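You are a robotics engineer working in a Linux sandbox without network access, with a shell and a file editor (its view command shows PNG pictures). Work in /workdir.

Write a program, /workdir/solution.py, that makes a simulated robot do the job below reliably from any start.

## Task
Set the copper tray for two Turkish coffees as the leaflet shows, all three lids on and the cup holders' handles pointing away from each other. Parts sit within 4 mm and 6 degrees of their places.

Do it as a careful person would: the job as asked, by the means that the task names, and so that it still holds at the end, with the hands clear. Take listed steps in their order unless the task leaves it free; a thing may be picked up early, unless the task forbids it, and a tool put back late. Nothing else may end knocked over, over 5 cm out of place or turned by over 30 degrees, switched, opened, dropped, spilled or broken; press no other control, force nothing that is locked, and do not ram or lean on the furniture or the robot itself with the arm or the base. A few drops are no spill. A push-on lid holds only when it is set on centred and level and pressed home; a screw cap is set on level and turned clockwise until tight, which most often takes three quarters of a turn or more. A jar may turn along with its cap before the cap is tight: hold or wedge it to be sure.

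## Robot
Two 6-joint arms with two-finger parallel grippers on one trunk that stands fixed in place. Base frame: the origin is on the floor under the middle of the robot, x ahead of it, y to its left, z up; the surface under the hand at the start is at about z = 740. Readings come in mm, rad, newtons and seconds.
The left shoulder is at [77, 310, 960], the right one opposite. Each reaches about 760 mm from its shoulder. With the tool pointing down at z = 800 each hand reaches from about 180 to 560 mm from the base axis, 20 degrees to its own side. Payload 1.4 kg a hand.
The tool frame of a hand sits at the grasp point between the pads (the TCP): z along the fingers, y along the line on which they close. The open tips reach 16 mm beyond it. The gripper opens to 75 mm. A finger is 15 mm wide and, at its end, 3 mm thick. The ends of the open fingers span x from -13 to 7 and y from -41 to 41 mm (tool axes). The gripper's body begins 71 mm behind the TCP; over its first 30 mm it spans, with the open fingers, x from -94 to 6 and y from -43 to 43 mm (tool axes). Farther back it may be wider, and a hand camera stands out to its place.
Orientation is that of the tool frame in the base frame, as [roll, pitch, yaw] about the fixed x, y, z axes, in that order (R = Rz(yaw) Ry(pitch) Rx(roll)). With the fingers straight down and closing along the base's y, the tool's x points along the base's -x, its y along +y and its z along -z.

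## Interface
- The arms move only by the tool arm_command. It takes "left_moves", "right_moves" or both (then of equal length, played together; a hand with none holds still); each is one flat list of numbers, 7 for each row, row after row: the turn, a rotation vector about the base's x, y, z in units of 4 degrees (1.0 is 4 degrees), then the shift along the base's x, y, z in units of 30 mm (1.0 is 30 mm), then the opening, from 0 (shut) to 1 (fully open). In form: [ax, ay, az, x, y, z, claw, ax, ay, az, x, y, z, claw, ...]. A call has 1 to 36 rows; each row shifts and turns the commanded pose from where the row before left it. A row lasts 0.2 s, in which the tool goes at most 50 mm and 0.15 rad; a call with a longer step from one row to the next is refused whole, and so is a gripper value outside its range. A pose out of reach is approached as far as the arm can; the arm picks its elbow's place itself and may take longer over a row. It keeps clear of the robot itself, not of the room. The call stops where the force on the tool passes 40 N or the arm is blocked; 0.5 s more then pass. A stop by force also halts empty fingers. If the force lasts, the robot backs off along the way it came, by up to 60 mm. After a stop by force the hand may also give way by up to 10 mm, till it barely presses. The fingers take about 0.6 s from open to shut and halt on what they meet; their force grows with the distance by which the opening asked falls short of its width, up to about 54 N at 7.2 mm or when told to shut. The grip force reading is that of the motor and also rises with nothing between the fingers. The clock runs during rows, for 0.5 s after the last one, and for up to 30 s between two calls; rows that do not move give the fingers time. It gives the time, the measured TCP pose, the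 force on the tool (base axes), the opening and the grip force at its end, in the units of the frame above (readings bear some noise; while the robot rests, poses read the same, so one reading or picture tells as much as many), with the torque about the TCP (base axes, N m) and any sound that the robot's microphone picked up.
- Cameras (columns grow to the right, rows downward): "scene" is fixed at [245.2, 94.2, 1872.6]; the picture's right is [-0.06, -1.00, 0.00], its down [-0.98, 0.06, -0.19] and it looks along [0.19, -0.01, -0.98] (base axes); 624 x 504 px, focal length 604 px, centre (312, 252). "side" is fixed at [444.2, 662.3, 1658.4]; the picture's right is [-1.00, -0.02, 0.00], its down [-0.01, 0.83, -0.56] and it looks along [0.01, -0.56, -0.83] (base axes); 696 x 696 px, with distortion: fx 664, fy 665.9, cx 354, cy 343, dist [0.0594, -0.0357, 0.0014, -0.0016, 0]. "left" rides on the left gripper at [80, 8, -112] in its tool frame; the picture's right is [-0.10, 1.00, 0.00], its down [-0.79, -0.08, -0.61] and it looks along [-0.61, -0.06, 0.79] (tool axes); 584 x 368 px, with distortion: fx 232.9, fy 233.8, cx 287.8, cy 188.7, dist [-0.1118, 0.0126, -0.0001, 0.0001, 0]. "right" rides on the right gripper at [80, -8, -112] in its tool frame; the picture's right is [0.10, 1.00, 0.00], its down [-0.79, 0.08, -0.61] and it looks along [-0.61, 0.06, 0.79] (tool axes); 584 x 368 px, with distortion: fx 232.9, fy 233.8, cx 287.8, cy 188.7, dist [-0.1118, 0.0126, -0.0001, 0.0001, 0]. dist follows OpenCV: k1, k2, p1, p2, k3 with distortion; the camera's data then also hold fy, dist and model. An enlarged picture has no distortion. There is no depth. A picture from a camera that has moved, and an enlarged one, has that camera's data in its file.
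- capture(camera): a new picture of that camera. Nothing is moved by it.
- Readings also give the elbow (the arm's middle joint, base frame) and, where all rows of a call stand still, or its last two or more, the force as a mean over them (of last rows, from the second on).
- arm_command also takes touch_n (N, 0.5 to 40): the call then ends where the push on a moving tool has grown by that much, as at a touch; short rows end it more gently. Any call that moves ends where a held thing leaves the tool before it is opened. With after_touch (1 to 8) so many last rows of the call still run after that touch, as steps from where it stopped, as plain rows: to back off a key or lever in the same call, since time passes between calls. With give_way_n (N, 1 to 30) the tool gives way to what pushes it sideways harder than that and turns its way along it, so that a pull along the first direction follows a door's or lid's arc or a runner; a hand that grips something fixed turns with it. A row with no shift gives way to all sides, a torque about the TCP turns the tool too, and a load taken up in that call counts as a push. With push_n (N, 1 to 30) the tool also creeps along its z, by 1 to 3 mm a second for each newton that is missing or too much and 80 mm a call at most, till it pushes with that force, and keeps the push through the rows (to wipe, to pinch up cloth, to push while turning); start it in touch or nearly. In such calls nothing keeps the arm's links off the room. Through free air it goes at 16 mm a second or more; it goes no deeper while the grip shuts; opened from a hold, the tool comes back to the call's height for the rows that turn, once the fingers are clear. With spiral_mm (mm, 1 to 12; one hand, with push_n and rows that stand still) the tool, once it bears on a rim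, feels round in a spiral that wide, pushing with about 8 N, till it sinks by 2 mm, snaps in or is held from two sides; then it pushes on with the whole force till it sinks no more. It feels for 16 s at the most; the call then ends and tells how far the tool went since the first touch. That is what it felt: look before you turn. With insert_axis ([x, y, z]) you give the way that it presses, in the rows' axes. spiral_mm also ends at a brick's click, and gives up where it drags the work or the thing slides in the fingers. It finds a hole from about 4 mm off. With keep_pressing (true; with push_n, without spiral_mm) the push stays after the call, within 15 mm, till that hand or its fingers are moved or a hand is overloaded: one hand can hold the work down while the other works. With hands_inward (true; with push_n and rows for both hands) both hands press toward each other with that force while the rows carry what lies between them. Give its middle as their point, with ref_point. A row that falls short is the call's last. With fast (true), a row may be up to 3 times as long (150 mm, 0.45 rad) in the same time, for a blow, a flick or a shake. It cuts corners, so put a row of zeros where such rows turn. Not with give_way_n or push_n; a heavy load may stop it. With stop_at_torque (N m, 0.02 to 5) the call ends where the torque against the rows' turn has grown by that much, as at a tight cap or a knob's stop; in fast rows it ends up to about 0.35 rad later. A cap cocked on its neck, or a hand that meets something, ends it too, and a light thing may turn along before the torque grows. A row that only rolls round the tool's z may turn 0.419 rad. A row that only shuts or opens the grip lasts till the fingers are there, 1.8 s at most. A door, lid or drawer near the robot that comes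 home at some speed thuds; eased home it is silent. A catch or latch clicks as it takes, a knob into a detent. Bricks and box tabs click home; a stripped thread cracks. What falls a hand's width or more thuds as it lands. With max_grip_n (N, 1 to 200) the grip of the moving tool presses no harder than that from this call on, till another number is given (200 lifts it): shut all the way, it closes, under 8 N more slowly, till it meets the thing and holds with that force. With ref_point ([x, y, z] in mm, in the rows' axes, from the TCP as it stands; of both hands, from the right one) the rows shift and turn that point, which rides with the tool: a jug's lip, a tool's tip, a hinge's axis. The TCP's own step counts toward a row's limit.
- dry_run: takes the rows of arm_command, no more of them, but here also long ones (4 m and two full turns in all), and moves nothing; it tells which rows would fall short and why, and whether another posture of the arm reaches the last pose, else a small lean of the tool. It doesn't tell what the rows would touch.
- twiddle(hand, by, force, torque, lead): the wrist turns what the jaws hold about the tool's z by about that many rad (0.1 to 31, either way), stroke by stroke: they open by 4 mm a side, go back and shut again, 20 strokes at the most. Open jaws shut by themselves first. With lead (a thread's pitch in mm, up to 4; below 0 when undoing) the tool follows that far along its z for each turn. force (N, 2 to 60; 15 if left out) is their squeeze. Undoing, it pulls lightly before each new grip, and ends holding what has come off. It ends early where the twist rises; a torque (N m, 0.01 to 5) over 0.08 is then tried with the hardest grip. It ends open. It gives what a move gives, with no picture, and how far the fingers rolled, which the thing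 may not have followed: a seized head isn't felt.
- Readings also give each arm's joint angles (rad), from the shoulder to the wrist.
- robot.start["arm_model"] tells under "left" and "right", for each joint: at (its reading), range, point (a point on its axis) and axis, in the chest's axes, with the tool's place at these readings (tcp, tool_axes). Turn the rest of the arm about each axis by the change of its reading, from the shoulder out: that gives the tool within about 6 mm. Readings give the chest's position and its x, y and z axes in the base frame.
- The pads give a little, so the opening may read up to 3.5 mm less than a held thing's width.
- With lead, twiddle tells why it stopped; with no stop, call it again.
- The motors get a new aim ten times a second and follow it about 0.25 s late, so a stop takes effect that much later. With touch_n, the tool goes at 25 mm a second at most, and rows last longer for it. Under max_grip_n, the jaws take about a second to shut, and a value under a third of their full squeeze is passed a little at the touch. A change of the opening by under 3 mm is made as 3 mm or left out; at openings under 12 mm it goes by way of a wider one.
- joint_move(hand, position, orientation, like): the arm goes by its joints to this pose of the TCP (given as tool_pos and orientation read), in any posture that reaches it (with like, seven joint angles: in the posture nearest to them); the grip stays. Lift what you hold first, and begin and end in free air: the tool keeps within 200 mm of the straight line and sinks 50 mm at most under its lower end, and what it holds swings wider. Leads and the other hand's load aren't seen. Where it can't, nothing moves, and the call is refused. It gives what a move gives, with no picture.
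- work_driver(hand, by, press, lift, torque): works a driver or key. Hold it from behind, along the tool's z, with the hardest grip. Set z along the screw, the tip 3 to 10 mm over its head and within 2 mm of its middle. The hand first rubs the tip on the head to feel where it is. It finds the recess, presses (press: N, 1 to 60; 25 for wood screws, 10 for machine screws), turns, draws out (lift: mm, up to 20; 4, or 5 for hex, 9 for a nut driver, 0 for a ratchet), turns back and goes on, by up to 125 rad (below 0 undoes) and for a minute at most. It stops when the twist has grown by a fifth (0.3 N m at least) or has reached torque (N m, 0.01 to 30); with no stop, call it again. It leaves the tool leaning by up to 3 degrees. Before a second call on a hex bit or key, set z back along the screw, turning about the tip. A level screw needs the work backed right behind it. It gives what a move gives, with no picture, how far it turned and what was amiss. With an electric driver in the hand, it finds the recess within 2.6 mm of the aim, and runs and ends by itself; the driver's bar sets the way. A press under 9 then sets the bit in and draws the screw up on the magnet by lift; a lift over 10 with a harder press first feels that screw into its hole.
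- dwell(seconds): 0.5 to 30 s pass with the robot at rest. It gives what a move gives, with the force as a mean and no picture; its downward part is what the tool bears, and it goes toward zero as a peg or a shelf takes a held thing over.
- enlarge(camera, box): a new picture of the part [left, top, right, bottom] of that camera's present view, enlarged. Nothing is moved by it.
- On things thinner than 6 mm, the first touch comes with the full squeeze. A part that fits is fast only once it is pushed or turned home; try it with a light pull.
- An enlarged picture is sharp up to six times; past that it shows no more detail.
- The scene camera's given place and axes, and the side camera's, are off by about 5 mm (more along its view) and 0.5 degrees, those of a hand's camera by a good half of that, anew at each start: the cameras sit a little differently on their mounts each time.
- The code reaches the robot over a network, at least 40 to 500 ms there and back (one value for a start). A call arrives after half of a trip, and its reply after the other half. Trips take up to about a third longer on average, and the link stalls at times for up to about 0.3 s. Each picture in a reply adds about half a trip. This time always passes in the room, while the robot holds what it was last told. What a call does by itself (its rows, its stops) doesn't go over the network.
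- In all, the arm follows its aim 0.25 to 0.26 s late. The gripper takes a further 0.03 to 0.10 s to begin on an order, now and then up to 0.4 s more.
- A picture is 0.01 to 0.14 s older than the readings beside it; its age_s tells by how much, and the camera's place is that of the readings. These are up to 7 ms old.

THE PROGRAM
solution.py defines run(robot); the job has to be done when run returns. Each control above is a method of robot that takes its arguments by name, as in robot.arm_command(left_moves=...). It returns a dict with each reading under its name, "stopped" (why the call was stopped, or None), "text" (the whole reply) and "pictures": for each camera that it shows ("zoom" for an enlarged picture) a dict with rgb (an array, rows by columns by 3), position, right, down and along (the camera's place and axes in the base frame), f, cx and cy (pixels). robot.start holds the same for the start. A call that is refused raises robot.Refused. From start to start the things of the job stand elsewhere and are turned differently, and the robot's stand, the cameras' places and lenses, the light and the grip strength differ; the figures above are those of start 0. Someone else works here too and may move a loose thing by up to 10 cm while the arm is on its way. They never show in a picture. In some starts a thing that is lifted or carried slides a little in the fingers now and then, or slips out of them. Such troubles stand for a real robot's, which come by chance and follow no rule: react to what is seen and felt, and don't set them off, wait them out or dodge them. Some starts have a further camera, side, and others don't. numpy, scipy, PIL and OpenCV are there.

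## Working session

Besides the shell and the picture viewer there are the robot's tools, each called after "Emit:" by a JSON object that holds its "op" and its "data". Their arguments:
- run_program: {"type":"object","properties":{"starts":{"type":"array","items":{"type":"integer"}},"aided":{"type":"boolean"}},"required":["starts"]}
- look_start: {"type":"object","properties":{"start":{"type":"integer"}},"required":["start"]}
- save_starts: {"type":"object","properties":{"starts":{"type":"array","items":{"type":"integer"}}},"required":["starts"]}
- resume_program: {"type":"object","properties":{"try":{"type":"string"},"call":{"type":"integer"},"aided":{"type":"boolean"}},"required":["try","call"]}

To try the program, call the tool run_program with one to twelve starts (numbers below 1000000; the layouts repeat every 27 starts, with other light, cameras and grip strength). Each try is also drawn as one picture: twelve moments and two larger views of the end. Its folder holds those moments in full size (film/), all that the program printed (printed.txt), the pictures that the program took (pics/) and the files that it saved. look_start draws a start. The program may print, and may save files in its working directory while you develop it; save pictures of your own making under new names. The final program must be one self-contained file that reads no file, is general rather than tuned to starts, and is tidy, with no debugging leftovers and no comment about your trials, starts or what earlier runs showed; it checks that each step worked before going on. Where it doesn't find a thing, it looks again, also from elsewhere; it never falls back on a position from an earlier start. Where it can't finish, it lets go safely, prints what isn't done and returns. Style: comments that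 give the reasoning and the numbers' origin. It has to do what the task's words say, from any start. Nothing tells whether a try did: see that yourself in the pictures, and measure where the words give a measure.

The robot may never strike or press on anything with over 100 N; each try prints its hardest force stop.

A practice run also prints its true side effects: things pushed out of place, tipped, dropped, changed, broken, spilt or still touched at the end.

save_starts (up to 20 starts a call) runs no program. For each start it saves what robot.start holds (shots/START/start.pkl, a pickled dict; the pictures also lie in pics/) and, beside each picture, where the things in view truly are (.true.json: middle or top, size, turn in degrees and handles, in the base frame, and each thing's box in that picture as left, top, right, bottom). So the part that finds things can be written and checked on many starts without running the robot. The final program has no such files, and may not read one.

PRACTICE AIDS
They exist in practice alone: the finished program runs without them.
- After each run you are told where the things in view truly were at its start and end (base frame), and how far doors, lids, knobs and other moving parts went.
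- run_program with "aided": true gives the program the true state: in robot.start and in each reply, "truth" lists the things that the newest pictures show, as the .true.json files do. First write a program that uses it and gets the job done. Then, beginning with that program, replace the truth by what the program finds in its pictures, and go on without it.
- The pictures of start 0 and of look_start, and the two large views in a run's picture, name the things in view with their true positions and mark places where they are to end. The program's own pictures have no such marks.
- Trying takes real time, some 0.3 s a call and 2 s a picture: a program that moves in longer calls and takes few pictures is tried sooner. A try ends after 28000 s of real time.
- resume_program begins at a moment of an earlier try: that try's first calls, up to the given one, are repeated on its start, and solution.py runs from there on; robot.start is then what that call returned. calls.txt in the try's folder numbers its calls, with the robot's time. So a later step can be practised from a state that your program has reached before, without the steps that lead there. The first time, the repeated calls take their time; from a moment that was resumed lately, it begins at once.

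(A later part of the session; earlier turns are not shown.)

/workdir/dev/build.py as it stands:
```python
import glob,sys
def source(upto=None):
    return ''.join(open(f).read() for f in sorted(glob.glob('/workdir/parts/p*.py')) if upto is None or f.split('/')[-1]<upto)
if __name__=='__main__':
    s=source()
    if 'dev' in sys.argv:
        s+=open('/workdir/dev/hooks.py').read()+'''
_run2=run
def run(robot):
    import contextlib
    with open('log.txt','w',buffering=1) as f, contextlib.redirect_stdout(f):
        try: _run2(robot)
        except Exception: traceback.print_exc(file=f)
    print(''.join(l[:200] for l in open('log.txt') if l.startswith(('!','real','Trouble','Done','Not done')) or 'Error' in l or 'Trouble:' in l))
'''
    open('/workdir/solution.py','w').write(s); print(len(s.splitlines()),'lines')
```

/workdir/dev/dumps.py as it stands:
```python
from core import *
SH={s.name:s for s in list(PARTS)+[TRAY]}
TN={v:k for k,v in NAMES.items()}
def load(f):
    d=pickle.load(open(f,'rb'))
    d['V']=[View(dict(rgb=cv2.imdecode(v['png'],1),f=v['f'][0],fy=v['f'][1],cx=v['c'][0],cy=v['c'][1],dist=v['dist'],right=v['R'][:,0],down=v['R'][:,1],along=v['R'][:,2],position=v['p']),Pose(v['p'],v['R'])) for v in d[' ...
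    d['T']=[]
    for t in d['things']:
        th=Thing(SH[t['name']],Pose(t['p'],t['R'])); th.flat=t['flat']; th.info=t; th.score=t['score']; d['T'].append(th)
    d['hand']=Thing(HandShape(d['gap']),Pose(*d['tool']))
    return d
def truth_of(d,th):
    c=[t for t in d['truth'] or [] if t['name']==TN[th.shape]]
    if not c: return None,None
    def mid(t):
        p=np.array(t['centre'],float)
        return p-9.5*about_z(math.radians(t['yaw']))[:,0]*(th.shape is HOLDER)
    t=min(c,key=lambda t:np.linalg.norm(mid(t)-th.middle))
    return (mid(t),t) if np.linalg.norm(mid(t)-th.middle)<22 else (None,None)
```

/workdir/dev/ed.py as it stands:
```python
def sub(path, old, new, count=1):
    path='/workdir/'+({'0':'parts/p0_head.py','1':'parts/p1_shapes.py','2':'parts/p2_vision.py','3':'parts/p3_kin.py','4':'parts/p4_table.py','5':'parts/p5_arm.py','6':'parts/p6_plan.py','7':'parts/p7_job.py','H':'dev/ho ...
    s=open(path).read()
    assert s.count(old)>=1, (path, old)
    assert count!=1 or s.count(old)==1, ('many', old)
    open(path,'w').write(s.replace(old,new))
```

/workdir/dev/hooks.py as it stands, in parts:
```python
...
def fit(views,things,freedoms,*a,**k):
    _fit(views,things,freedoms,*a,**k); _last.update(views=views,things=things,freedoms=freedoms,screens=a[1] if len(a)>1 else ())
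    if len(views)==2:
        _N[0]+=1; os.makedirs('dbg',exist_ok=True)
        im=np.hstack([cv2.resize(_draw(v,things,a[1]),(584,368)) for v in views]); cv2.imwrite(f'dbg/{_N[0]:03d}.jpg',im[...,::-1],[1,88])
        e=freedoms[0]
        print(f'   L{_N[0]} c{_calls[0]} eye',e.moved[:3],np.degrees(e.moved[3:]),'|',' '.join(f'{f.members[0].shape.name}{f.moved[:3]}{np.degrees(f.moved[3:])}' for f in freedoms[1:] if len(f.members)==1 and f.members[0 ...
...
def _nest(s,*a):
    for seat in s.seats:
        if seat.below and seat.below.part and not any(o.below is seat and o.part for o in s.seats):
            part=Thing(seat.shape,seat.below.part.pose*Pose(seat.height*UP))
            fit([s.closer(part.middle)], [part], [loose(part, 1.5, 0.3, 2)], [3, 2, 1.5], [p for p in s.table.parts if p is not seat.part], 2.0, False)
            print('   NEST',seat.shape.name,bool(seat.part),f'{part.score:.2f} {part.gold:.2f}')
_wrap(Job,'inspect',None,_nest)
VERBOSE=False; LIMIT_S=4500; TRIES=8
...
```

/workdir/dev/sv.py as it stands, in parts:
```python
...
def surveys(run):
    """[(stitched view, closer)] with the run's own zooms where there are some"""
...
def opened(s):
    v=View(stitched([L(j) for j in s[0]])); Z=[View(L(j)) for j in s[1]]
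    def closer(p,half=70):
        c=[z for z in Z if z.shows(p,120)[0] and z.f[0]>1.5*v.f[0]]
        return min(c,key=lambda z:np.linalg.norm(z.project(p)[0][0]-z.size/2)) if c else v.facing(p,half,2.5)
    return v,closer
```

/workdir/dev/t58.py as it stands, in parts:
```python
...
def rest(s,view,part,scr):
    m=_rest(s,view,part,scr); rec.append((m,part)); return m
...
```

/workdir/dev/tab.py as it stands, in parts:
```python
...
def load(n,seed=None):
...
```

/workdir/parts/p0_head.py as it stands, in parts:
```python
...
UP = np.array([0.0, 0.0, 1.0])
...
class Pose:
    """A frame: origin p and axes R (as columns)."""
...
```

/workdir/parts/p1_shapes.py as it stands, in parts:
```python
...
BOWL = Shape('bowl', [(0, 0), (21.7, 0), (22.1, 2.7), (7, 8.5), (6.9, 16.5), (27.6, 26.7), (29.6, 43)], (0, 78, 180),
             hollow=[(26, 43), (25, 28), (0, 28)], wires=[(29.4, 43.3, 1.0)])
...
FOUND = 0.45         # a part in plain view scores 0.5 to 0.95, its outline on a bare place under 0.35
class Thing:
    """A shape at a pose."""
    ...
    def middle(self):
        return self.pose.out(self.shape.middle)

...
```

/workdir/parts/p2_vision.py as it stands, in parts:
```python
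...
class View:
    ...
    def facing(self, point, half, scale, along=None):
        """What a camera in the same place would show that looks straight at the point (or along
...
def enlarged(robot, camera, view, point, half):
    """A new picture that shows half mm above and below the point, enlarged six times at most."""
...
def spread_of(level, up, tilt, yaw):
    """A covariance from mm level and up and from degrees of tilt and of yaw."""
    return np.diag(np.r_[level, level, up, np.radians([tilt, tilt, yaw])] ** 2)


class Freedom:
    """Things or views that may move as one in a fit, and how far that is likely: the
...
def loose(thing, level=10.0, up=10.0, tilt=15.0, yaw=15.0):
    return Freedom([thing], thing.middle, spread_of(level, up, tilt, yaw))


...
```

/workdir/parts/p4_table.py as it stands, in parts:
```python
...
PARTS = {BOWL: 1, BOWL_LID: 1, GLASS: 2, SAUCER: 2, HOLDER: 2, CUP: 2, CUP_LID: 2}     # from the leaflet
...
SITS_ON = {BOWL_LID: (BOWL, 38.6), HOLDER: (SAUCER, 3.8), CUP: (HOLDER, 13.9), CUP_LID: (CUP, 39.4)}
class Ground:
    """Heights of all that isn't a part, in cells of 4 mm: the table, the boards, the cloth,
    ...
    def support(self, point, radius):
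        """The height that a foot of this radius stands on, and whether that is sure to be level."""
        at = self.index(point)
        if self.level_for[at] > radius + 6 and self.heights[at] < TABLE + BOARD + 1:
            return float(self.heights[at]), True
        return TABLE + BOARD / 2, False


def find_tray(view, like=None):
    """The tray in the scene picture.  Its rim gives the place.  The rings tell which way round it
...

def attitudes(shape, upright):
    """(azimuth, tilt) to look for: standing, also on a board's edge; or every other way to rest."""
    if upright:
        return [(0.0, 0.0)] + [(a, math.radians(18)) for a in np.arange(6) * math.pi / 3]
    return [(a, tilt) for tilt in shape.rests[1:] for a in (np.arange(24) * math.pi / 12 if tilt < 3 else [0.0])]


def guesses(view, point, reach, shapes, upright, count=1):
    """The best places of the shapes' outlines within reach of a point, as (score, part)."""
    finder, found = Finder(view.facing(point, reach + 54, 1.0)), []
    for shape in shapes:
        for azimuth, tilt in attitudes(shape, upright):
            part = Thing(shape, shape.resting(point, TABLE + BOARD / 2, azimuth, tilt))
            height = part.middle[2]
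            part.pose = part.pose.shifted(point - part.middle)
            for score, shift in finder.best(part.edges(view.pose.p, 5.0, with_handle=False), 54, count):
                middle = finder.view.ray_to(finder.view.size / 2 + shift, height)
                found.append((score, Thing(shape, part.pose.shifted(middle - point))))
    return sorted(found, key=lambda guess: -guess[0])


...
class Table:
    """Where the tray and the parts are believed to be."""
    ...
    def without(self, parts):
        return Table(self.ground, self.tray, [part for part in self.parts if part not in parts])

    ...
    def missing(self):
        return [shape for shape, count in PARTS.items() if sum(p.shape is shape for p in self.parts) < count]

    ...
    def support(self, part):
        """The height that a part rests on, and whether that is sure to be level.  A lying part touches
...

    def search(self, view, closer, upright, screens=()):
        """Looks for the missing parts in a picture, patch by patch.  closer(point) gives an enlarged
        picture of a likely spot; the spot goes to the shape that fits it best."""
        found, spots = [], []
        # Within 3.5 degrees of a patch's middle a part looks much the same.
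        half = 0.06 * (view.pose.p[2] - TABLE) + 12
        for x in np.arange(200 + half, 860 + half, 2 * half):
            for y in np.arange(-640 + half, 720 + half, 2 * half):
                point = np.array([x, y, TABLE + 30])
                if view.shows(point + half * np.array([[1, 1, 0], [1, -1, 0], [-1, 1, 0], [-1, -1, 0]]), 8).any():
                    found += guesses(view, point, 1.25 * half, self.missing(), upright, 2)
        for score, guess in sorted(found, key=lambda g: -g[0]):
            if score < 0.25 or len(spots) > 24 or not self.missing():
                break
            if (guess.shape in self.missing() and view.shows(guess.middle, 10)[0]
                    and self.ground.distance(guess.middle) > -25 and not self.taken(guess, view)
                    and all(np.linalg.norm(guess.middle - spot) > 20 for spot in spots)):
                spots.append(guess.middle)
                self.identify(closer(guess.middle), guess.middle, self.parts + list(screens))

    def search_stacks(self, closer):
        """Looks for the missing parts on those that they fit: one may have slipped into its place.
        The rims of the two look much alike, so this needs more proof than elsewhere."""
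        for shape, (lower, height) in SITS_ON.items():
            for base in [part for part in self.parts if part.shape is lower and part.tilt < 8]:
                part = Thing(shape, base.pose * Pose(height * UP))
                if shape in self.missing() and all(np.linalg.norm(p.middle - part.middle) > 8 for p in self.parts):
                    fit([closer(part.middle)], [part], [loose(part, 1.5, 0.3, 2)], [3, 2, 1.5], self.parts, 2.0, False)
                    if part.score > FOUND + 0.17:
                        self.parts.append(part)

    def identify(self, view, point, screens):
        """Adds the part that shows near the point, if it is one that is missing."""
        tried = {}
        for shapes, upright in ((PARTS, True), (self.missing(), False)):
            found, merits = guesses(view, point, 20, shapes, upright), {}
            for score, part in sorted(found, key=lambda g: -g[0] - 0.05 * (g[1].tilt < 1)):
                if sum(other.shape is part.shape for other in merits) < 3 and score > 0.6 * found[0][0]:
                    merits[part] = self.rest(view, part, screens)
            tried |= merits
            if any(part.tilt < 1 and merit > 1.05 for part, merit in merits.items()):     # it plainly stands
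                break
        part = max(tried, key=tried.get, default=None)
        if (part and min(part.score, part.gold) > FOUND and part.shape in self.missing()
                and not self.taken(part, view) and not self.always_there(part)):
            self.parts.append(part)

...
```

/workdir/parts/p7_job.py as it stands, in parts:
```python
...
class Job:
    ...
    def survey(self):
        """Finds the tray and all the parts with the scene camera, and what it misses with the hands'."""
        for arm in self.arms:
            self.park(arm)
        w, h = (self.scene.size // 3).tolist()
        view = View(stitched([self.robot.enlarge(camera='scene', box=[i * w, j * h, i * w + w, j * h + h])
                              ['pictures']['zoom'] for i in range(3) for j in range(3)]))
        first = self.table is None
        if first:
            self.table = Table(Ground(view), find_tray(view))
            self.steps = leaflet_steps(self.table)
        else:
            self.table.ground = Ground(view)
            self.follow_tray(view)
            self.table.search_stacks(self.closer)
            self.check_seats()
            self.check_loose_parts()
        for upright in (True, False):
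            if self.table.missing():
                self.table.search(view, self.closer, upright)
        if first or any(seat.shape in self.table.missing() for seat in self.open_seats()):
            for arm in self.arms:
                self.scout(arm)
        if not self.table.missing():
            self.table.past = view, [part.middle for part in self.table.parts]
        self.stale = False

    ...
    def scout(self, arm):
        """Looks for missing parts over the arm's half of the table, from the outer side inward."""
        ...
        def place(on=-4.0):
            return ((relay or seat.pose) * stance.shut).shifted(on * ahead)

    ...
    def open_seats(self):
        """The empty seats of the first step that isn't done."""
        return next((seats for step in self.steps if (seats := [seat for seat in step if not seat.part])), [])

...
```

```bash
cd /workdir; grep -h NEST runs/040*/log.txt | sort | awk '{k=$2" "$3; if($3!="True"&&$3!="False"){k=$2" "$3" "$4}; a[k]=a[k]" "$(NF-1)} END{for(k in a)print k,a[k]}'; grep -v "^      =" runs/040_start84/log.txt | head -40 | cut -c1-600; cat dev/sv.py; ls runs/040_start84/pics | head -80 | tr '\n' ' '
```

```text
cup False  0.31 0.31 0.33 0.39 0.49 0.52 0.55 0.55 0.62 0.65 0.71 0.77
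cup lid False  0.52 0.52 0.53 0.54 0.54 0.54 0.55 0.55 0.56 0.57 0.59 0.59
cup lid True  0.86 0.88 0.88 0.88 0.89 0.89 0.89 0.89 0.90 0.90 0.91 0.91
cup True  0.64 0.69 0.71 0.72 0.72 0.73 0.76 0.76 0.77 0.79 0.82 0.85
bowl lid False  0.47 0.48 0.49 0.50 0.59 0.62
bowl lid True  0.80 0.81 0.81 0.81 0.81 0.82 0.83 0.83 0.83 0.83 0.84 0.84 0.84 0.84 0.84 0.84 0.85 0.85 0.85 0.85 0.85 0.85 0.85 0.85 0.86 0.86 0.86 0.86 0.86 0.86 0.86 0.86 0.86 0.86 0.87 0.88
holder False  0.16 0.16 0.17 0.17 0.17 0.17 0.18 0.18 0.19 0.19 0.19 0.20
holder True  0.68 0.73 0.78 0.78 0.79 0.79 0.81 0.82 0.84 0.85 0.87 0.89
SURVEY c25 t65 tray [522.1  80.4 740. ] -90 saucer[420, 306, 755] 0.86/0.82 T3; glass[619, 455, 784] 0.69/0.58; bowl lid[641, -135, 773] 0.85/0.73; cup[519, -189, 771] 0.89/0.95; cup lid[532, 406, 771] 0.64/0.82; glass[669, -258, 781] 0.77/0.71; cup lid[592, -306, 767] 0.78/0.88; saucer[394, -178, 758] 0.83/0.80 T16; cup[525, 324, 771] 0.66/0.80; holder[407, -316, 766] 0.81/0.79; holder[406, 450, 768] 0.71/0.71 T2; bowl[619, 326, 770] 0.77/0.75 MISSING []
CHOOSE c25 t65 bowl [619.4 326.3 770.2] left cost 0.7 lean 22 bowl None
   mount True [-1.6  1.1  1.7]
   L1 c29 eye [ 2.3 17.8 -0.5] [ 1.3  1.3 -2.1] |  | tray:0.61/249 saucer:0.55/132 cup:0.57/99 bowl:0.32/127
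   L2 c32 eye [ 0.5 -1.9 -0.1] [ 0.1  0.2 -0.4] |  | tray:0.66/332 bowl:0.57/27
CHOOSE c32 t75 bowl [619.4 326.3 770.2] left cost 0.5 lean 22 bowl None
   L3 c35 eye [ 0.6 -1.4  1.6] [-0.4 -0.1 -0.2] | bowl[-0.1  0.  -0. ][-0.  0.  0.] | tray:0.55/183 glass:0.55/156 cup:0.79/19 bowl:0.69/117
   L4 c38 eye [ 0.4  2.  -0.1] [-0.1  0.   0.2] | bowl[-0.1 -0.9 -0. ][-0.  0.  0.] | tray:0.59/126 glass:0.61/156 cup lid:0.48/4 cup:0.73/31 bowl:0.66/119
   L5 c41 eye [-0.   0.8 -0.4] [-0.1  0.  -0. ] | bowl[-0.1 -0.  -0. ][-0. -0.  0.] | tray:0.62/101 glass:0.58/139 cup lid:0.55/6 cup:0.71/33 bowl:0.67/121
   trim [ 0.4 -0.5  0.8] -> [0.4 0.1 2.3] 2
   trim [ 0.3 -0.4  0.2] -> [ 0.3 -0.4  0.2] 0
   fingers 0 gap 57.4
   L6 c48 eye [-0.2 -1.4 -1.2] [-0.   0.2 -0.2] | bowl[-0.3 -0.1 -0.2][ 0.1 -0.1 -0.2] | tray:0.58/132 glass:0.63/157 cup:0.77/22 bowl:0.71/105
Trouble: the left arm was stopped: stopped in row 10 (left hand): the held thing left the tool; the commanded pose is now the measured one
   fingers 0 gap 14.9
   fingers 70.5 gap 70.7
   L7 c92 eye [0.9 3.6 1.8] [-0.2 -0.6  0.2] |  | tray:0.37/298 saucer:0.43/113 cup lid:0.67/76 holder:0.67/175
   L8 c97 eye [ 0.2  0.2 -0.9] [ 0.2 -0.1  0.1] |  | tray:0.59/113 saucer:0.64/95 cup lid:0.49/114 holder:0.38/181
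   L9 c102 eye [-0.9  0.9  0.8] [ 0.2 -0.2  0.2] |  | tray:0.46/197
   mount True [-1.5  2.   1. ]
   L10 c111 eye [ 3.2  5.6 -0.3] [-3.4 -0.4 -1.1] |  | tray:0.58/161 cup:0.69/98 saucer:0.65/132
   L11 c114 eye [-1.3  2.8  0.4] [-0.2  0.5  0. ] |  | tray:0.72/270 bowl lid:0.71/138 saucer:0.64/16
   L12 c117 eye [-0.3  0.8  0.9] [ 0.1 -0.1 -0. ] |  | holder:0.38/157
   L13 c123 eye [-0.5 -0.5 -0.1] [ 0.3 -0.3 -0.3] |  | tray:0.51/36 cup:0.78/87 saucer:0.74/132 holder:0.42/126
   L14 c139 eye [ 1.7 -0.9 -0.3] [-0.  -0.2  0. ] |  | tray:0.80/19 saucer:0.58/132
SURVEY c142 t376 tray [521.3  78.4 740. ] -90 saucer[420, 307, 753] 0.64/0.62 T2; glass[619, 455, 784] 0.70/0.59; bowl lid[641, -135, 773] 0.71/0.48; cup[519, -189, 771] 0.78/0.70; cup lid[532, 406, 771] 0.49/0.51; glass[669, -258, 781] 0.77/0.71; cup lid[592, -306, 767] 0.77/0.86; saucer[394, -178, 758] 0.58/0.56 T16; cup[525, 324, 771] 0.00/0.00; holder[407, -316, 766] 0.42/0.24; holder[406, 450, 770] 0.38/0.27 MISSING ['bowl']
Trouble: no bowl is found
   L15 c183 eye [-0.4  0.5  1.4] [-0.3 -0.5  0.2] |  | tray:0.37/301 saucer:0.44/108 cup lid:0.68/96 holder:0.67/175
   L16 c188 eye [ 0.5  0.1 -1.1] [ 0.1 -0.   0. ] |  | tray:0.60/114 saucer:0.61/94 cup lid:0.55/115 holder:0.39/181
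   L17 c193 eye [-0.7  0.8  0.7] [ 0.1 -0.1  0.2] |  | tray:0.45/197
   L18 c201 eye [ 0.4 -0.9  0.7] [-0.1 -0.  -0. ] |  | holder:0.46/142
   L19 c206 eye [-0.7 -0.4  0.4] [ 0.4 -0.2 -0.1] |  | tray:0.49/35 cup:0.79/84 saucer:0.75/132 holder:0.43/127
   L20 c220 eye [ 1.2 -0.2  0.2] [ 0.  -0.2  0.2] |  | tray:0.79/17 saucer:0.56/132
SURVEY c223 t631 tray [520.8  80.2 740. ] -90 saucer[420, 307, 753] 0.61/0.61 T2; glass[619, 455, 784] 0.70/0.58; bowl lid[641, -135, 773] 0.85/0.73; cup[519, -189, 771] 0.79/0.72; cup lid[532, 406, 771] 0.55/0.50; glass[669, -258, 781] 0.77/0.71; cup lid[592, -306, 767] 0.78/0.87; saucer[394, -178, 758] 0.56/0.53 T16; cup[525, 324, 771] 0.00/0.00; holder[407, -316, 766] 0.43/0.27; holder[406, 450, 770] 0.39/0.27 MISSING ['bowl']
Trouble: no bowl is found
   L21 c263 eye [ 0.5  0.5 -0.9] [ 0.4  0.1 -0.1] |  | tray:0.60/250 saucer:0.55/132 cup:0.56/98
   L22 c266 eye [-0.3 -1.4  0.1] [ 0.1 -0.1 -0.3] |  | tray:0.66/334
   L23 c269 eye [-0.6 -0.3  1.9] [-0.4 -0.7  0.2] |  | tray:0.37/301 saucer:0.44/107 cup lid:0.76/103 holder:0.68/176
   L24 c274 eye [ 0.4  0.5 -0.9] [ 0.2 -0.2  0.1] |  | tray:0.64/106 saucer:0.64/90 cup lid:0.54/101 holder:0.40/181
   L25 c279 eye [-1.   1.   0.4] [ 0.1 -0.   0.2] |  | tray:0.46/196
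from dumps import *
import json
def surveys(run):
    """[(stitched view, closer)] with the run's own zooms where there are some"""
    fs=sorted(glob.glob(f'/workdir/runs/{run}/pics/*_zoom.png'),key=lambda f:int(f.split('/')[-1].split('_')[0])); out=[];cur=[];zs=None
    for f in fs:
        j=json.load(open(f.replace('.png','.json'))); j['file']=f
        if j['position'][2]<1500: zs=None; continue
        if (round(j['cx']),round(j['cy']))==((936,312,-312)[len(cur)//3],(756,252,-252)[len(cur)%3]): cur.append(j)
        else:
            cur=[]
            if zs is not None: zs.append(j)
        if len(cur)==9: zs=[]; out.append((cur,zs)); cur=[]
    return out
def L(j): return dict(j,rgb=cv2.imread(j['file'])[...,::-1].copy())
def opened(s):
    v=View(stitched([L(j) for j in s[0]])); Z=[View(L(j)) for j in s[1]]
    def closer(p,half=70):
        c=[z for z in Z if z.shows(p,120)[0] and z.f[0]>1.5*v.f[0]]
        return min(c,key=lambda z:np.linalg.norm(z.project(p)[0][0]-z.size/2)) if c else v.facing(p,half,2.5)
    return v,closer
000_left.json 000_left.png 000_right.json 000_right.png 000_scene.json 000_scene.png 000_side.json 000_side.png 007_zoom.json 007_zoom.png 008_zoom.json 008_zoom.png 009_zoom.json 009_zoom.png 010_zoom.json 010_zoom.png 011_zoom.json 011_zoom.png 012_zoom.json 012_zoom.png 013_zoom.json 013_zoom.png 014_zoom.json 014_zoom.png 015_zoom.json 015_zoom.png 016_zoom.json 016_zoom.png 018_zoom.json 018_zoom.png 019_zoom.json 019_zoom.png 020_zoom.json 020_zoom.png 021_zoom.json 021_zoom.png 022_zoom.json 022_zoom.png 023_zoom.json 023_zoom.png 024_zoom.json 024_zoom.png 025_zoom.json 025_zoom.png 026_zoom.json 026_zoom.png 028_zoom.json 028_zoom.png 029_zoom.json 029_zoom.png 032_zoom.json 032_zoom.png 033_left.json 033_left.png 034_zoom.json 034_zoom.png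 036_left.json 036_left.png 037_zoom.json 037_zoom.png 040_left.json 040_left.png 041_zoom.json 041_zoom.png 043_left.json 043_left.png 044_zoom.json 044_zoom.png 046_left.json 046_left.png 047_zoom.json 047_zoom.png 055_left.json 055_left.png 056_zoom.json 056_zoom.png 065_zoom.json 065_zoom.png 066_zoom.json 066_zoom.png 
```

```bash
cd /workdir; sed -n 44,62p runs/040_start84/calls.txt; python - <<'E'
import sys; sys.path.insert(0,'dev')
from sv import *
S=surveys('040_start84'); v,c=opened(S[1]); v0,c0=opened(S[0])
a=[w.facing(np.array([610,280,770.]),110,2.2).rgb for w in (v0,v)]
import pickle
for n in (6,7):
    d=pickle.load(open(f'runs/040_start84/dump/{n:03d}.pkl','rb')); print([(t['name'],t['centre'],t['tilt']) for t in d['truth'] if 'bowl' in t['name']],d['tool'][0])
cv2.imwrite('pics/a.png',np.hstack(a)[...,::-1])
E
ls runs/040_start84/film
```

```text
44 56.5 s arm_command
45 58.7 s arm_command
46 60.5 s arm_command
47 60.6 s capture
48 60.7 s enlarge
49 64.7 s arm_command
50 65.7 s arm_command
51 67.1 s arm_command
52 69.3 s arm_command
53 74.5 s arm_command
54 75.3 s joint_move
55 75.4 s enlarge
56 75.6 s enlarge
57 75.7 s enlarge
58 75.9 s enlarge
59 76.0 s enlarge
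60 76.1 s enlarge
61 76.3 s enlarge
62 76.5 s enlarge
[('footed sweet bowl', [615.0, 309.0, 789.0], 1)] [616.18 324.75 810.86]
[('footed sweet bowl', [630.0, 246.0, 770.0], 61)] [306.78 418.07 947.5 ]
00_0s.png
01_45s.png
02_75s.png
03_145s.png
04_196s.png
05_301s.png
06_393s.png
07_564s.png
08_715s.png
09_1004s.png
10_1196s.png
11_1353s.png
```

View /workdir/pics/a.png

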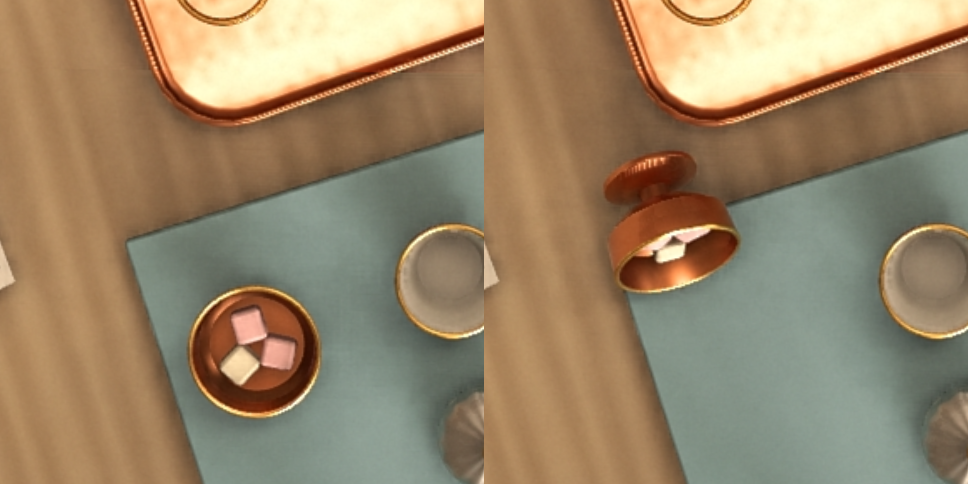

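```bash
cd /workdir; cat dev/t58.py | head -40; cat dev/dumps.py; cat > dev/t64.py <<'E'
from sv import *
import time
S=surveys('040_start84'); v,c=opened(S[1])
g=Ground(v); T=Table(g,find_tray(v))
P=np.array([633,260,770.])
for tilt in (45,61,70,78,95):
    BOWL.rests=np.radians([0,tilt,180])
    f=guesses(v,P,60,[BOWL],False,2)
    print(tilt,[(round(s,2),p.middle.round(),round(p.tilt)) for s,p in f[:3]])
BOWL.rests=np.radians([0,78,180])
z=c(P); print(z.f)
for s,p in guesses(z,P,20,[BOWL],False)[:4]:
    m=T.rest(z,p,[]); print(round(s,2),m,p.score,p.gold,p.tilt,p.middle,T.support(p))
E
cd dev; python t64.py
```

```text
from sv import *
import core
_rest=Table.rest; rec=[]
def rest(s,view,part,scr):
    m=_rest(s,view,part,scr); rec.append((m,part)); return m
Table.rest=rest
_id=Table.identify
def identify(s,view,point,scr):
    rec.clear(); n=len(s.parts); _id(s,view,point,scr)
    up=max([r for r in rec if not r[1].lying],key=lambda r:r[0],default=None); ly=max([r for r in rec if r[1].lying],key=lambda r:r[0],default=None)
    f=lambda r:f'{r[1].shape.name} T{r[1].tilt:.0f} {r[0]:.2f} ({r[1].score:.2f}/{r[1].gold:.2f})' if r else '-'
    if ly and (len(s.parts)>n): print('  ',point.round()[:2],f(up),'|',f(ly),'=>',s.parts[-1].shape.name,round(s.parts[-1].tilt),flush=True)
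Table.identify=identify
for run in sys.argv[1:]:
    print(run)
    v,cl=opened(surveys(run)[0]); T=Table(Ground(v),find_tray(v))
    for up in (True,False):
        if T.missing(): T.search(v,cl,up)
from core import *
SH={s.name:s for s in list(PARTS)+[TRAY]}
TN={v:k for k,v in NAMES.items()}
def load(f):
    d=pickle.load(open(f,'rb'))
    d['V']=[View(dict(rgb=cv2.imdecode(v['png'],1),f=v['f'][0],fy=v['f'][1],cx=v['c'][0],cy=v['c'][1],dist=v['dist'],right=v['R'][:,0],down=v['R'][:,1],along=v['R'][:,2],position=v['p']),Pose(v['p'],v['R'])) for v in d['views']]
    d['T']=[]
    for t in d['things']:
        th=Thing(SH[t['name']],Pose(t['p'],t['R'])); th.flat=t['flat']; th.info=t; th.score=t['score']; d['T'].append(th)
    d['hand']=Thing(HandShape(d['gap']),Pose(*d['tool']))
    return d
def truth_of(d,th):
    c=[t for t in d['truth'] or [] if t['name']==TN[th.shape]]
    if not c: return None,None
    def mid(t):
        p=np.array(t['centre'],float)
        return p-9.5*about_z(math.radians(t['yaw']))[:,0]*(th.shape is HOLDER)
    t=min(c,key=lambda t:np.linalg.norm(mid(t)-th.middle))
    return (mid(t),t) if np.linalg.norm(mid(t)-th.middle)<22 else (None,None)
45 [(0.24, array([633., 262., 775.]), 45), (0.23, array([627., 265., 775.]), 45), (0.22, array([636., 270., 765.]), 180)]
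61 [(0.46, array([633., 258., 774.]), 61), (0.31, array([635., 259., 774.]), 61), (0.23, array([634., 280., 774.]), 61)]
70 [(0.36, array([633., 259., 772.]), 70), (0.24, array([638., 257., 772.]), 70), (0.23, array([635., 280., 772.]), 70)]
78 [(0.29, array([634., 256., 770.]), 78), (0.27, array([638., 256., 770.]), 78), (0.22, array([636., 270., 765.]), 180)]
95 [(0.35, array([633., 258., 775.]), 95), (0.29, array([639., 256., 775.]), 95), (0.25, array([631., 296., 775.]), 95)]
[2656.1 2656.1]
0.29 0.30932545272395384 0.38202256110440463 0.11460578323909844 76.69857025022786 [633.12 255.87 770.67] (744.8, False)
0.25 0.20755352638695346 0.30206640441338395 0.070974243947139 77.97210573130086 [639.8  256.78 771.14] (744.8, False)
0.23 0.10415184802281141 0.32341409247860137 0.08147551108842008 174.92784318533845 [636.3  268.05 766.56] (744.0, False)
0.2 0.1995260162331201 0.3148852847671627 0.02928146293191476 75.01046547439493 [636.7  262.87 771.06] (744.8, False)
```

```bash
cd /workdir; for f in $(grep -l "left the tool" runs/*/log.txt); do echo -n "$f: "; grep -v "^      =" $f | grep -A1 "left the tool" | grep fingers | tr '\n' ' '; echo; done; grep -v "^      =" runs/040_start87/log.txt | grep -B8 -A12 "left the tool" | cut -c1-200; python - <<'E'
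import cv2,numpy as np
a=[cv2.imread('runs/040_start84/film/'+f) for f in ('01_45s.png','02_75s.png')]
print(a[0].shape); cv2.imwrite('pics/a.png',np.hstack([cv2.resize(x,None,fx=.6,fy=.6) for x in a]))
E
```

```text
runs/033_start1/log.txt:    fingers 0 gap 24.0 
runs/035_start56/log.txt:    fingers 0 gap 10.4 
runs/036_start75/log.txt:    fingers 0 gap 0.4 
runs/038_start56/log.txt:    fingers 0 gap 10.2    fingers 0 gap 0.0 
runs/038_start58/log.txt:    fingers 0 gap 0.0 
runs/038_start67/log.txt:    fingers 0 gap 25.4 
runs/040_start84/log.txt:    fingers 0 gap 14.9 
runs/040_start87/log.txt:    fingers 0 gap 0.0 
   NEST cup lid False 0.52 0.00
CHOOSE c560 t940 cup lid [502.4 462.9 767.1] left cost 0.0 lean 1 saucer- None
   L117 c563 eye [ 0.2  0.1 -0.3] [ 0. -0. -0.] | cup lid[-1.2 -0.6  1.6][ 0.4 -0.2  0. ] | cup lid:0.78/98
   L118 c566 eye [ 0.3 -0.4 -0.4] [-0. -0. -0.] | cup lid[-0.3  0.6  0.7][ 0.4  0.2 -0. ] | cup lid:0.80/91
   L119 c569 eye [-0.2  0.4  0.1] [0. 0. 0.] | cup lid[ 0.2 -0.4 -0.1][-0.  -0.1 -0. ] | cup lid:0.80/83
   trim [ 0.8 -0.2 -0.9] -> [ 0.3 -0.3 -1.3] 1
   fingers 0 gap 11.0
   L120 c574 eye [0. 0. 0.] [0. 0. 0.] | cup lid[0.4 0.2 0.3][ 0.2  0.2 -0.1] | cup lid:0.83/62
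Trouble: the left arm was stopped: stopped in row 10 (left hand): the held thing left the tool; the commanded pose is now the measured one
   fingers 0 gap 0.0
   fingers 25.799999999999997 gap 25.8
   sits bowl lid bowl 0.86/164 aside 0.9 twist 0.0 tilt 0.0
   sits glass glass- 0.74/233 aside 0.4 twist 0.0 tilt 0.0
   sits glass glass+ 0.74/234 aside 1.4 twist 0.0 tilt 0.0
   sits cup saucer- 0.68/117 aside 0.7 twist 0.0 tilt 0.0
   sits holder saucer- 0.68/164 aside 1.1 twist 0.4 tilt 0.0
   sits cup saucer+ 0.82/119 aside 1.8 twist 0.0 tilt 0.0
   sits holder saucer+ 0.76/140 aside 1.1 twist 1.9 tilt 0.0
SURVEY c598 t990 tray [493.8  63.8 740. ] -90 saucer[456, -24, 752] 0.50/0.55; saucer[456, 153, 752] 0.75/0.75; cup[457, -25, 784] 0.82/0.90; bowl lid[529, 63, 811] 0.86/0.80; glass[552, 146, 780] 0.7
CHOOSE c598 t992 cup lid [512.4 399.1 770.7] left cost 0.0 lean 0 saucer- None
   L121 c601 eye [0.1 0.  0.4] [-0.  -0.1  0. ] | cup lid[-0.3 -0.1 -0. ][ 0.  0. -0.] | cup lid:0.82/98
(400, 640, 3)
```

```bash
cd /workdir; cat > /tmp/e3.py <<'E'
import sys; sys.path.insert(0,'/workdir/dev')
from ed import sub
sub(4,'''def attitudes(shape, upright):
    """(azimuth, tilt) to look for: standing, also on a board's edge; or every other way to rest."""
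    if upright:
        return [(0.0, 0.0)] + [(a, math.radians(18)) for a in np.arange(6) * math.pi / 3]
    return [(a, tilt) for tilt in shape.rests[1:] for a in (np.arange(24) * math.pi / 12 if tilt < 3 else [0.0])]


def guesses(view, point, reach, shapes, upright, count=1):''','''# How a part may rest, from the likely to the unlikely: standing, also on a board's edge; lying on a level; leaning.
STANDING, LYING, LEANING = MANNERS = range(3)


def attitudes(shape, manner):
    """The azimuths and tilts of a shape's axis to look for."""
    if manner == STANDING:
        return [(0.0, 0.0)] + [(a, math.radians(18)) for a in np.arange(6) * math.pi / 3]
    tilts = shape.rests[1:] if manner == LYING else np.radians(np.arange(33, 170, 14))
    return [(a, tilt) for tilt in tilts for a in (np.arange(24) * math.pi / 12 if tilt < 3 else [0.0])]


def guesses(view, point, reach, shapes, manner, count=1):''')
sub(4,"in attitudes(shape, upright):","in attitudes(shape, manner):")
sub(4,"def search(self, view, closer, upright, screens=()):","def search(self, view, closer, manner, screens=()):")
sub(4,"self.missing(), upright, 2)","self.missing(), manner, 2)")
sub(4,"self.parts + list(screens))","self.parts + list(screens), max(manner, LYING))")
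sub(4,'''    def identify(self, view, point, screens):
        """Adds the part that shows near the point, if it is one that is missing."""
        tried = {}
        for shapes, upright in ((PARTS, True), (self.missing(), False)):
            found, merits = guesses(view, point, 20, shapes, upright), {}
''','''    def identify(self, view, point, screens, last=LEANING):
        """Adds the part that shows near the point, if it is one that is missing."""
        tried = {}
        for manner in range(last + 1):
            found, merits = guesses(view, point, 20, PARTS if manner == STANDING else self.missing(), manner), {}
''')
sub(7,'''        for upright in (True, False):
            if self.table.missing():
                self.table.search(view, self.closer, upright)
        if first or any(seat.shape in self.table.missing() for seat in self.open_seats()):
            for arm in self.arms:
                self.scout(arm)
''','''        for manner in MANNERS if self.mishaps else (STANDING, LYING):      # the slow search is for what has fallen
            self.table.search(view, self.closer, manner)
        if first or any(seat.shape in self.table.missing() for seat in self.open_seats()):
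            for arm in self.arms:
                self.scout(arm)
''')
sub(7,'''            for upright in (True, False):
                if table.missing():
                    table.search(wide, lambda point: enlarged(self.robot, arm.name, wide, point, 70), upright,
                                 [arm.hand])
''','''            for manner in MANNERS if self.mishaps > 1 else (STANDING, LYING):
                table.search(wide, lambda point: enlarged(self.robot, arm.name, wide, point, 70), manner, [arm.hand])
''')
sub(4,'''        found, spots = [], []
        # Within''','''        found, spots = [], []
        if not self.missing():
            return
        # Within''')
sub(4,'''        """Looks for the missing parts on those that they fit: one may have slipped into its place.
        The rims of the two look much alike, so this needs more proof than elsewhere."""
        for shape, (lower, height) in SITS_ON.items():
            for base in [part for part in self.parts if part.shape is lower and part.tilt < 8]:
                part = Thing(shape, base.pose * Pose(height * UP))
                if shape in self.missing() and all(np.linalg.norm(p.middle - part.middle) > 8 for p in self.parts):
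                    fit([closer(part.middle)], [part], [loose(part, 1.5, 0.3, 2)], [3, 2, 1.5], self.parts, 2.0, False)
                    if part.score > FOUND + 0.17:
                        self.parts.append(part)
''','''        """Looks for the missing parts on those that they fit: one may have slipped into its place.
        One rim can pass for another, so the two together have to fit better than the lower alone."""
        for shape, (lower, height) in SITS_ON.items():
            for base in [part for part in self.parts if part.shape is lower and part.tilt < 8]:
                part = Thing(shape, base.pose * Pose(height * UP))
                if shape in self.missing() and all(np.linalg.norm(p.middle - part.middle) > 8 for p in self.parts):
                    view, others, proofs = closer(part.middle), self.without([base]).parts, []
                    for stack in ([Thing(lower, base.pose)], [Thing(lower, base.pose), part]):
                        freedoms = [Freedom(stack, base.middle, spread_of(2, 0.1, 0.1, 2)), loose(part, 0.3, 0.1, 0.5)]
                        fit([view], stack, freedoms, [3, 2, 1.5], others + stack, step=2.0, with_handle=False)
                        proofs.append(sum((thing.score - FOUND) * thing.seen for thing in stack))
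                    if min(part.score, part.gold) > FOUND and proofs[1] > proofs[0]:
                        self.parts.append(part)
''')
sub('H','''            part=Thing(seat.shape,seat.below.part.pose*Pose(seat.height*UP))
            fit([s.closer(part.middle)], [part], [loose(part, 1.5, 0.3, 2)], [3, 2, 1.5], [p for p in s.table.parts if p is not seat.part], 2.0, False)
            print('   NEST',seat.shape.name,bool(seat.part),f'{part.score:.2f} {part.gold:.2f}')
''','''            base=seat.below.part; lower=base.shape; part=Thing(seat.shape,base.pose*Pose(seat.height*UP))
            view, others, proofs = s.closer(part.middle), s.table.without([base,seat.part]).parts, []
            for stack in ([Thing(lower, base.pose)], [Thing(lower, base.pose), part]):
                freedoms = [Freedom(stack, base.middle, spread_of(2, 0.1, 0.1, 2)), loose(part, 0.3, 0.1, 0.5)]
                fit([view], stack, freedoms, [3, 2, 1.5], others + stack, step=2.0, with_handle=False)
                proofs.append(sum((thing.score - FOUND) * thing.seen for thing in stack))
            print('   NEST',seat.shape.name.replace(' ','_'),bool(seat.part),f'{part.score:.2f}/{part.gold:.2f}/{proofs[1]-proofs[0]:.0f}')
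''')
E
python /tmp/e3.py; cat > dev/t64.py <<'E'
from sv import *
import time
S=surveys('040_start84'); v,c=opened(S[0])
g=Ground(v); T=Table(g,find_tray(v)); T.search(v,c,0); print(T.missing())
T.past=v,[p.middle for p in T.parts]
T.parts=[p for p in T.parts if p.shape is not BOWL]
v,c=opened(S[1])
for m in MANNERS:
    t=time.time(); T.search(v,c,m); print(m,time.time()-t,[s.name for s in T.missing()])
p=T.parts[-1]; print(p.shape.name,p.middle,p.tilt,p.score,p.gold)
E
cd dev; python t64.py
```

```text
[]
0 10.437237739562988 ['bowl']
1 11.790873765945435 ['bowl']
2 27.412487268447876 []
bowl [632.62 260.09 774.69] 59.949397952632935 0.780663816057266 0.637828872014319
```

```bash
cd /workdir; python dev/build.py dev
```

```text
2222 lines
```

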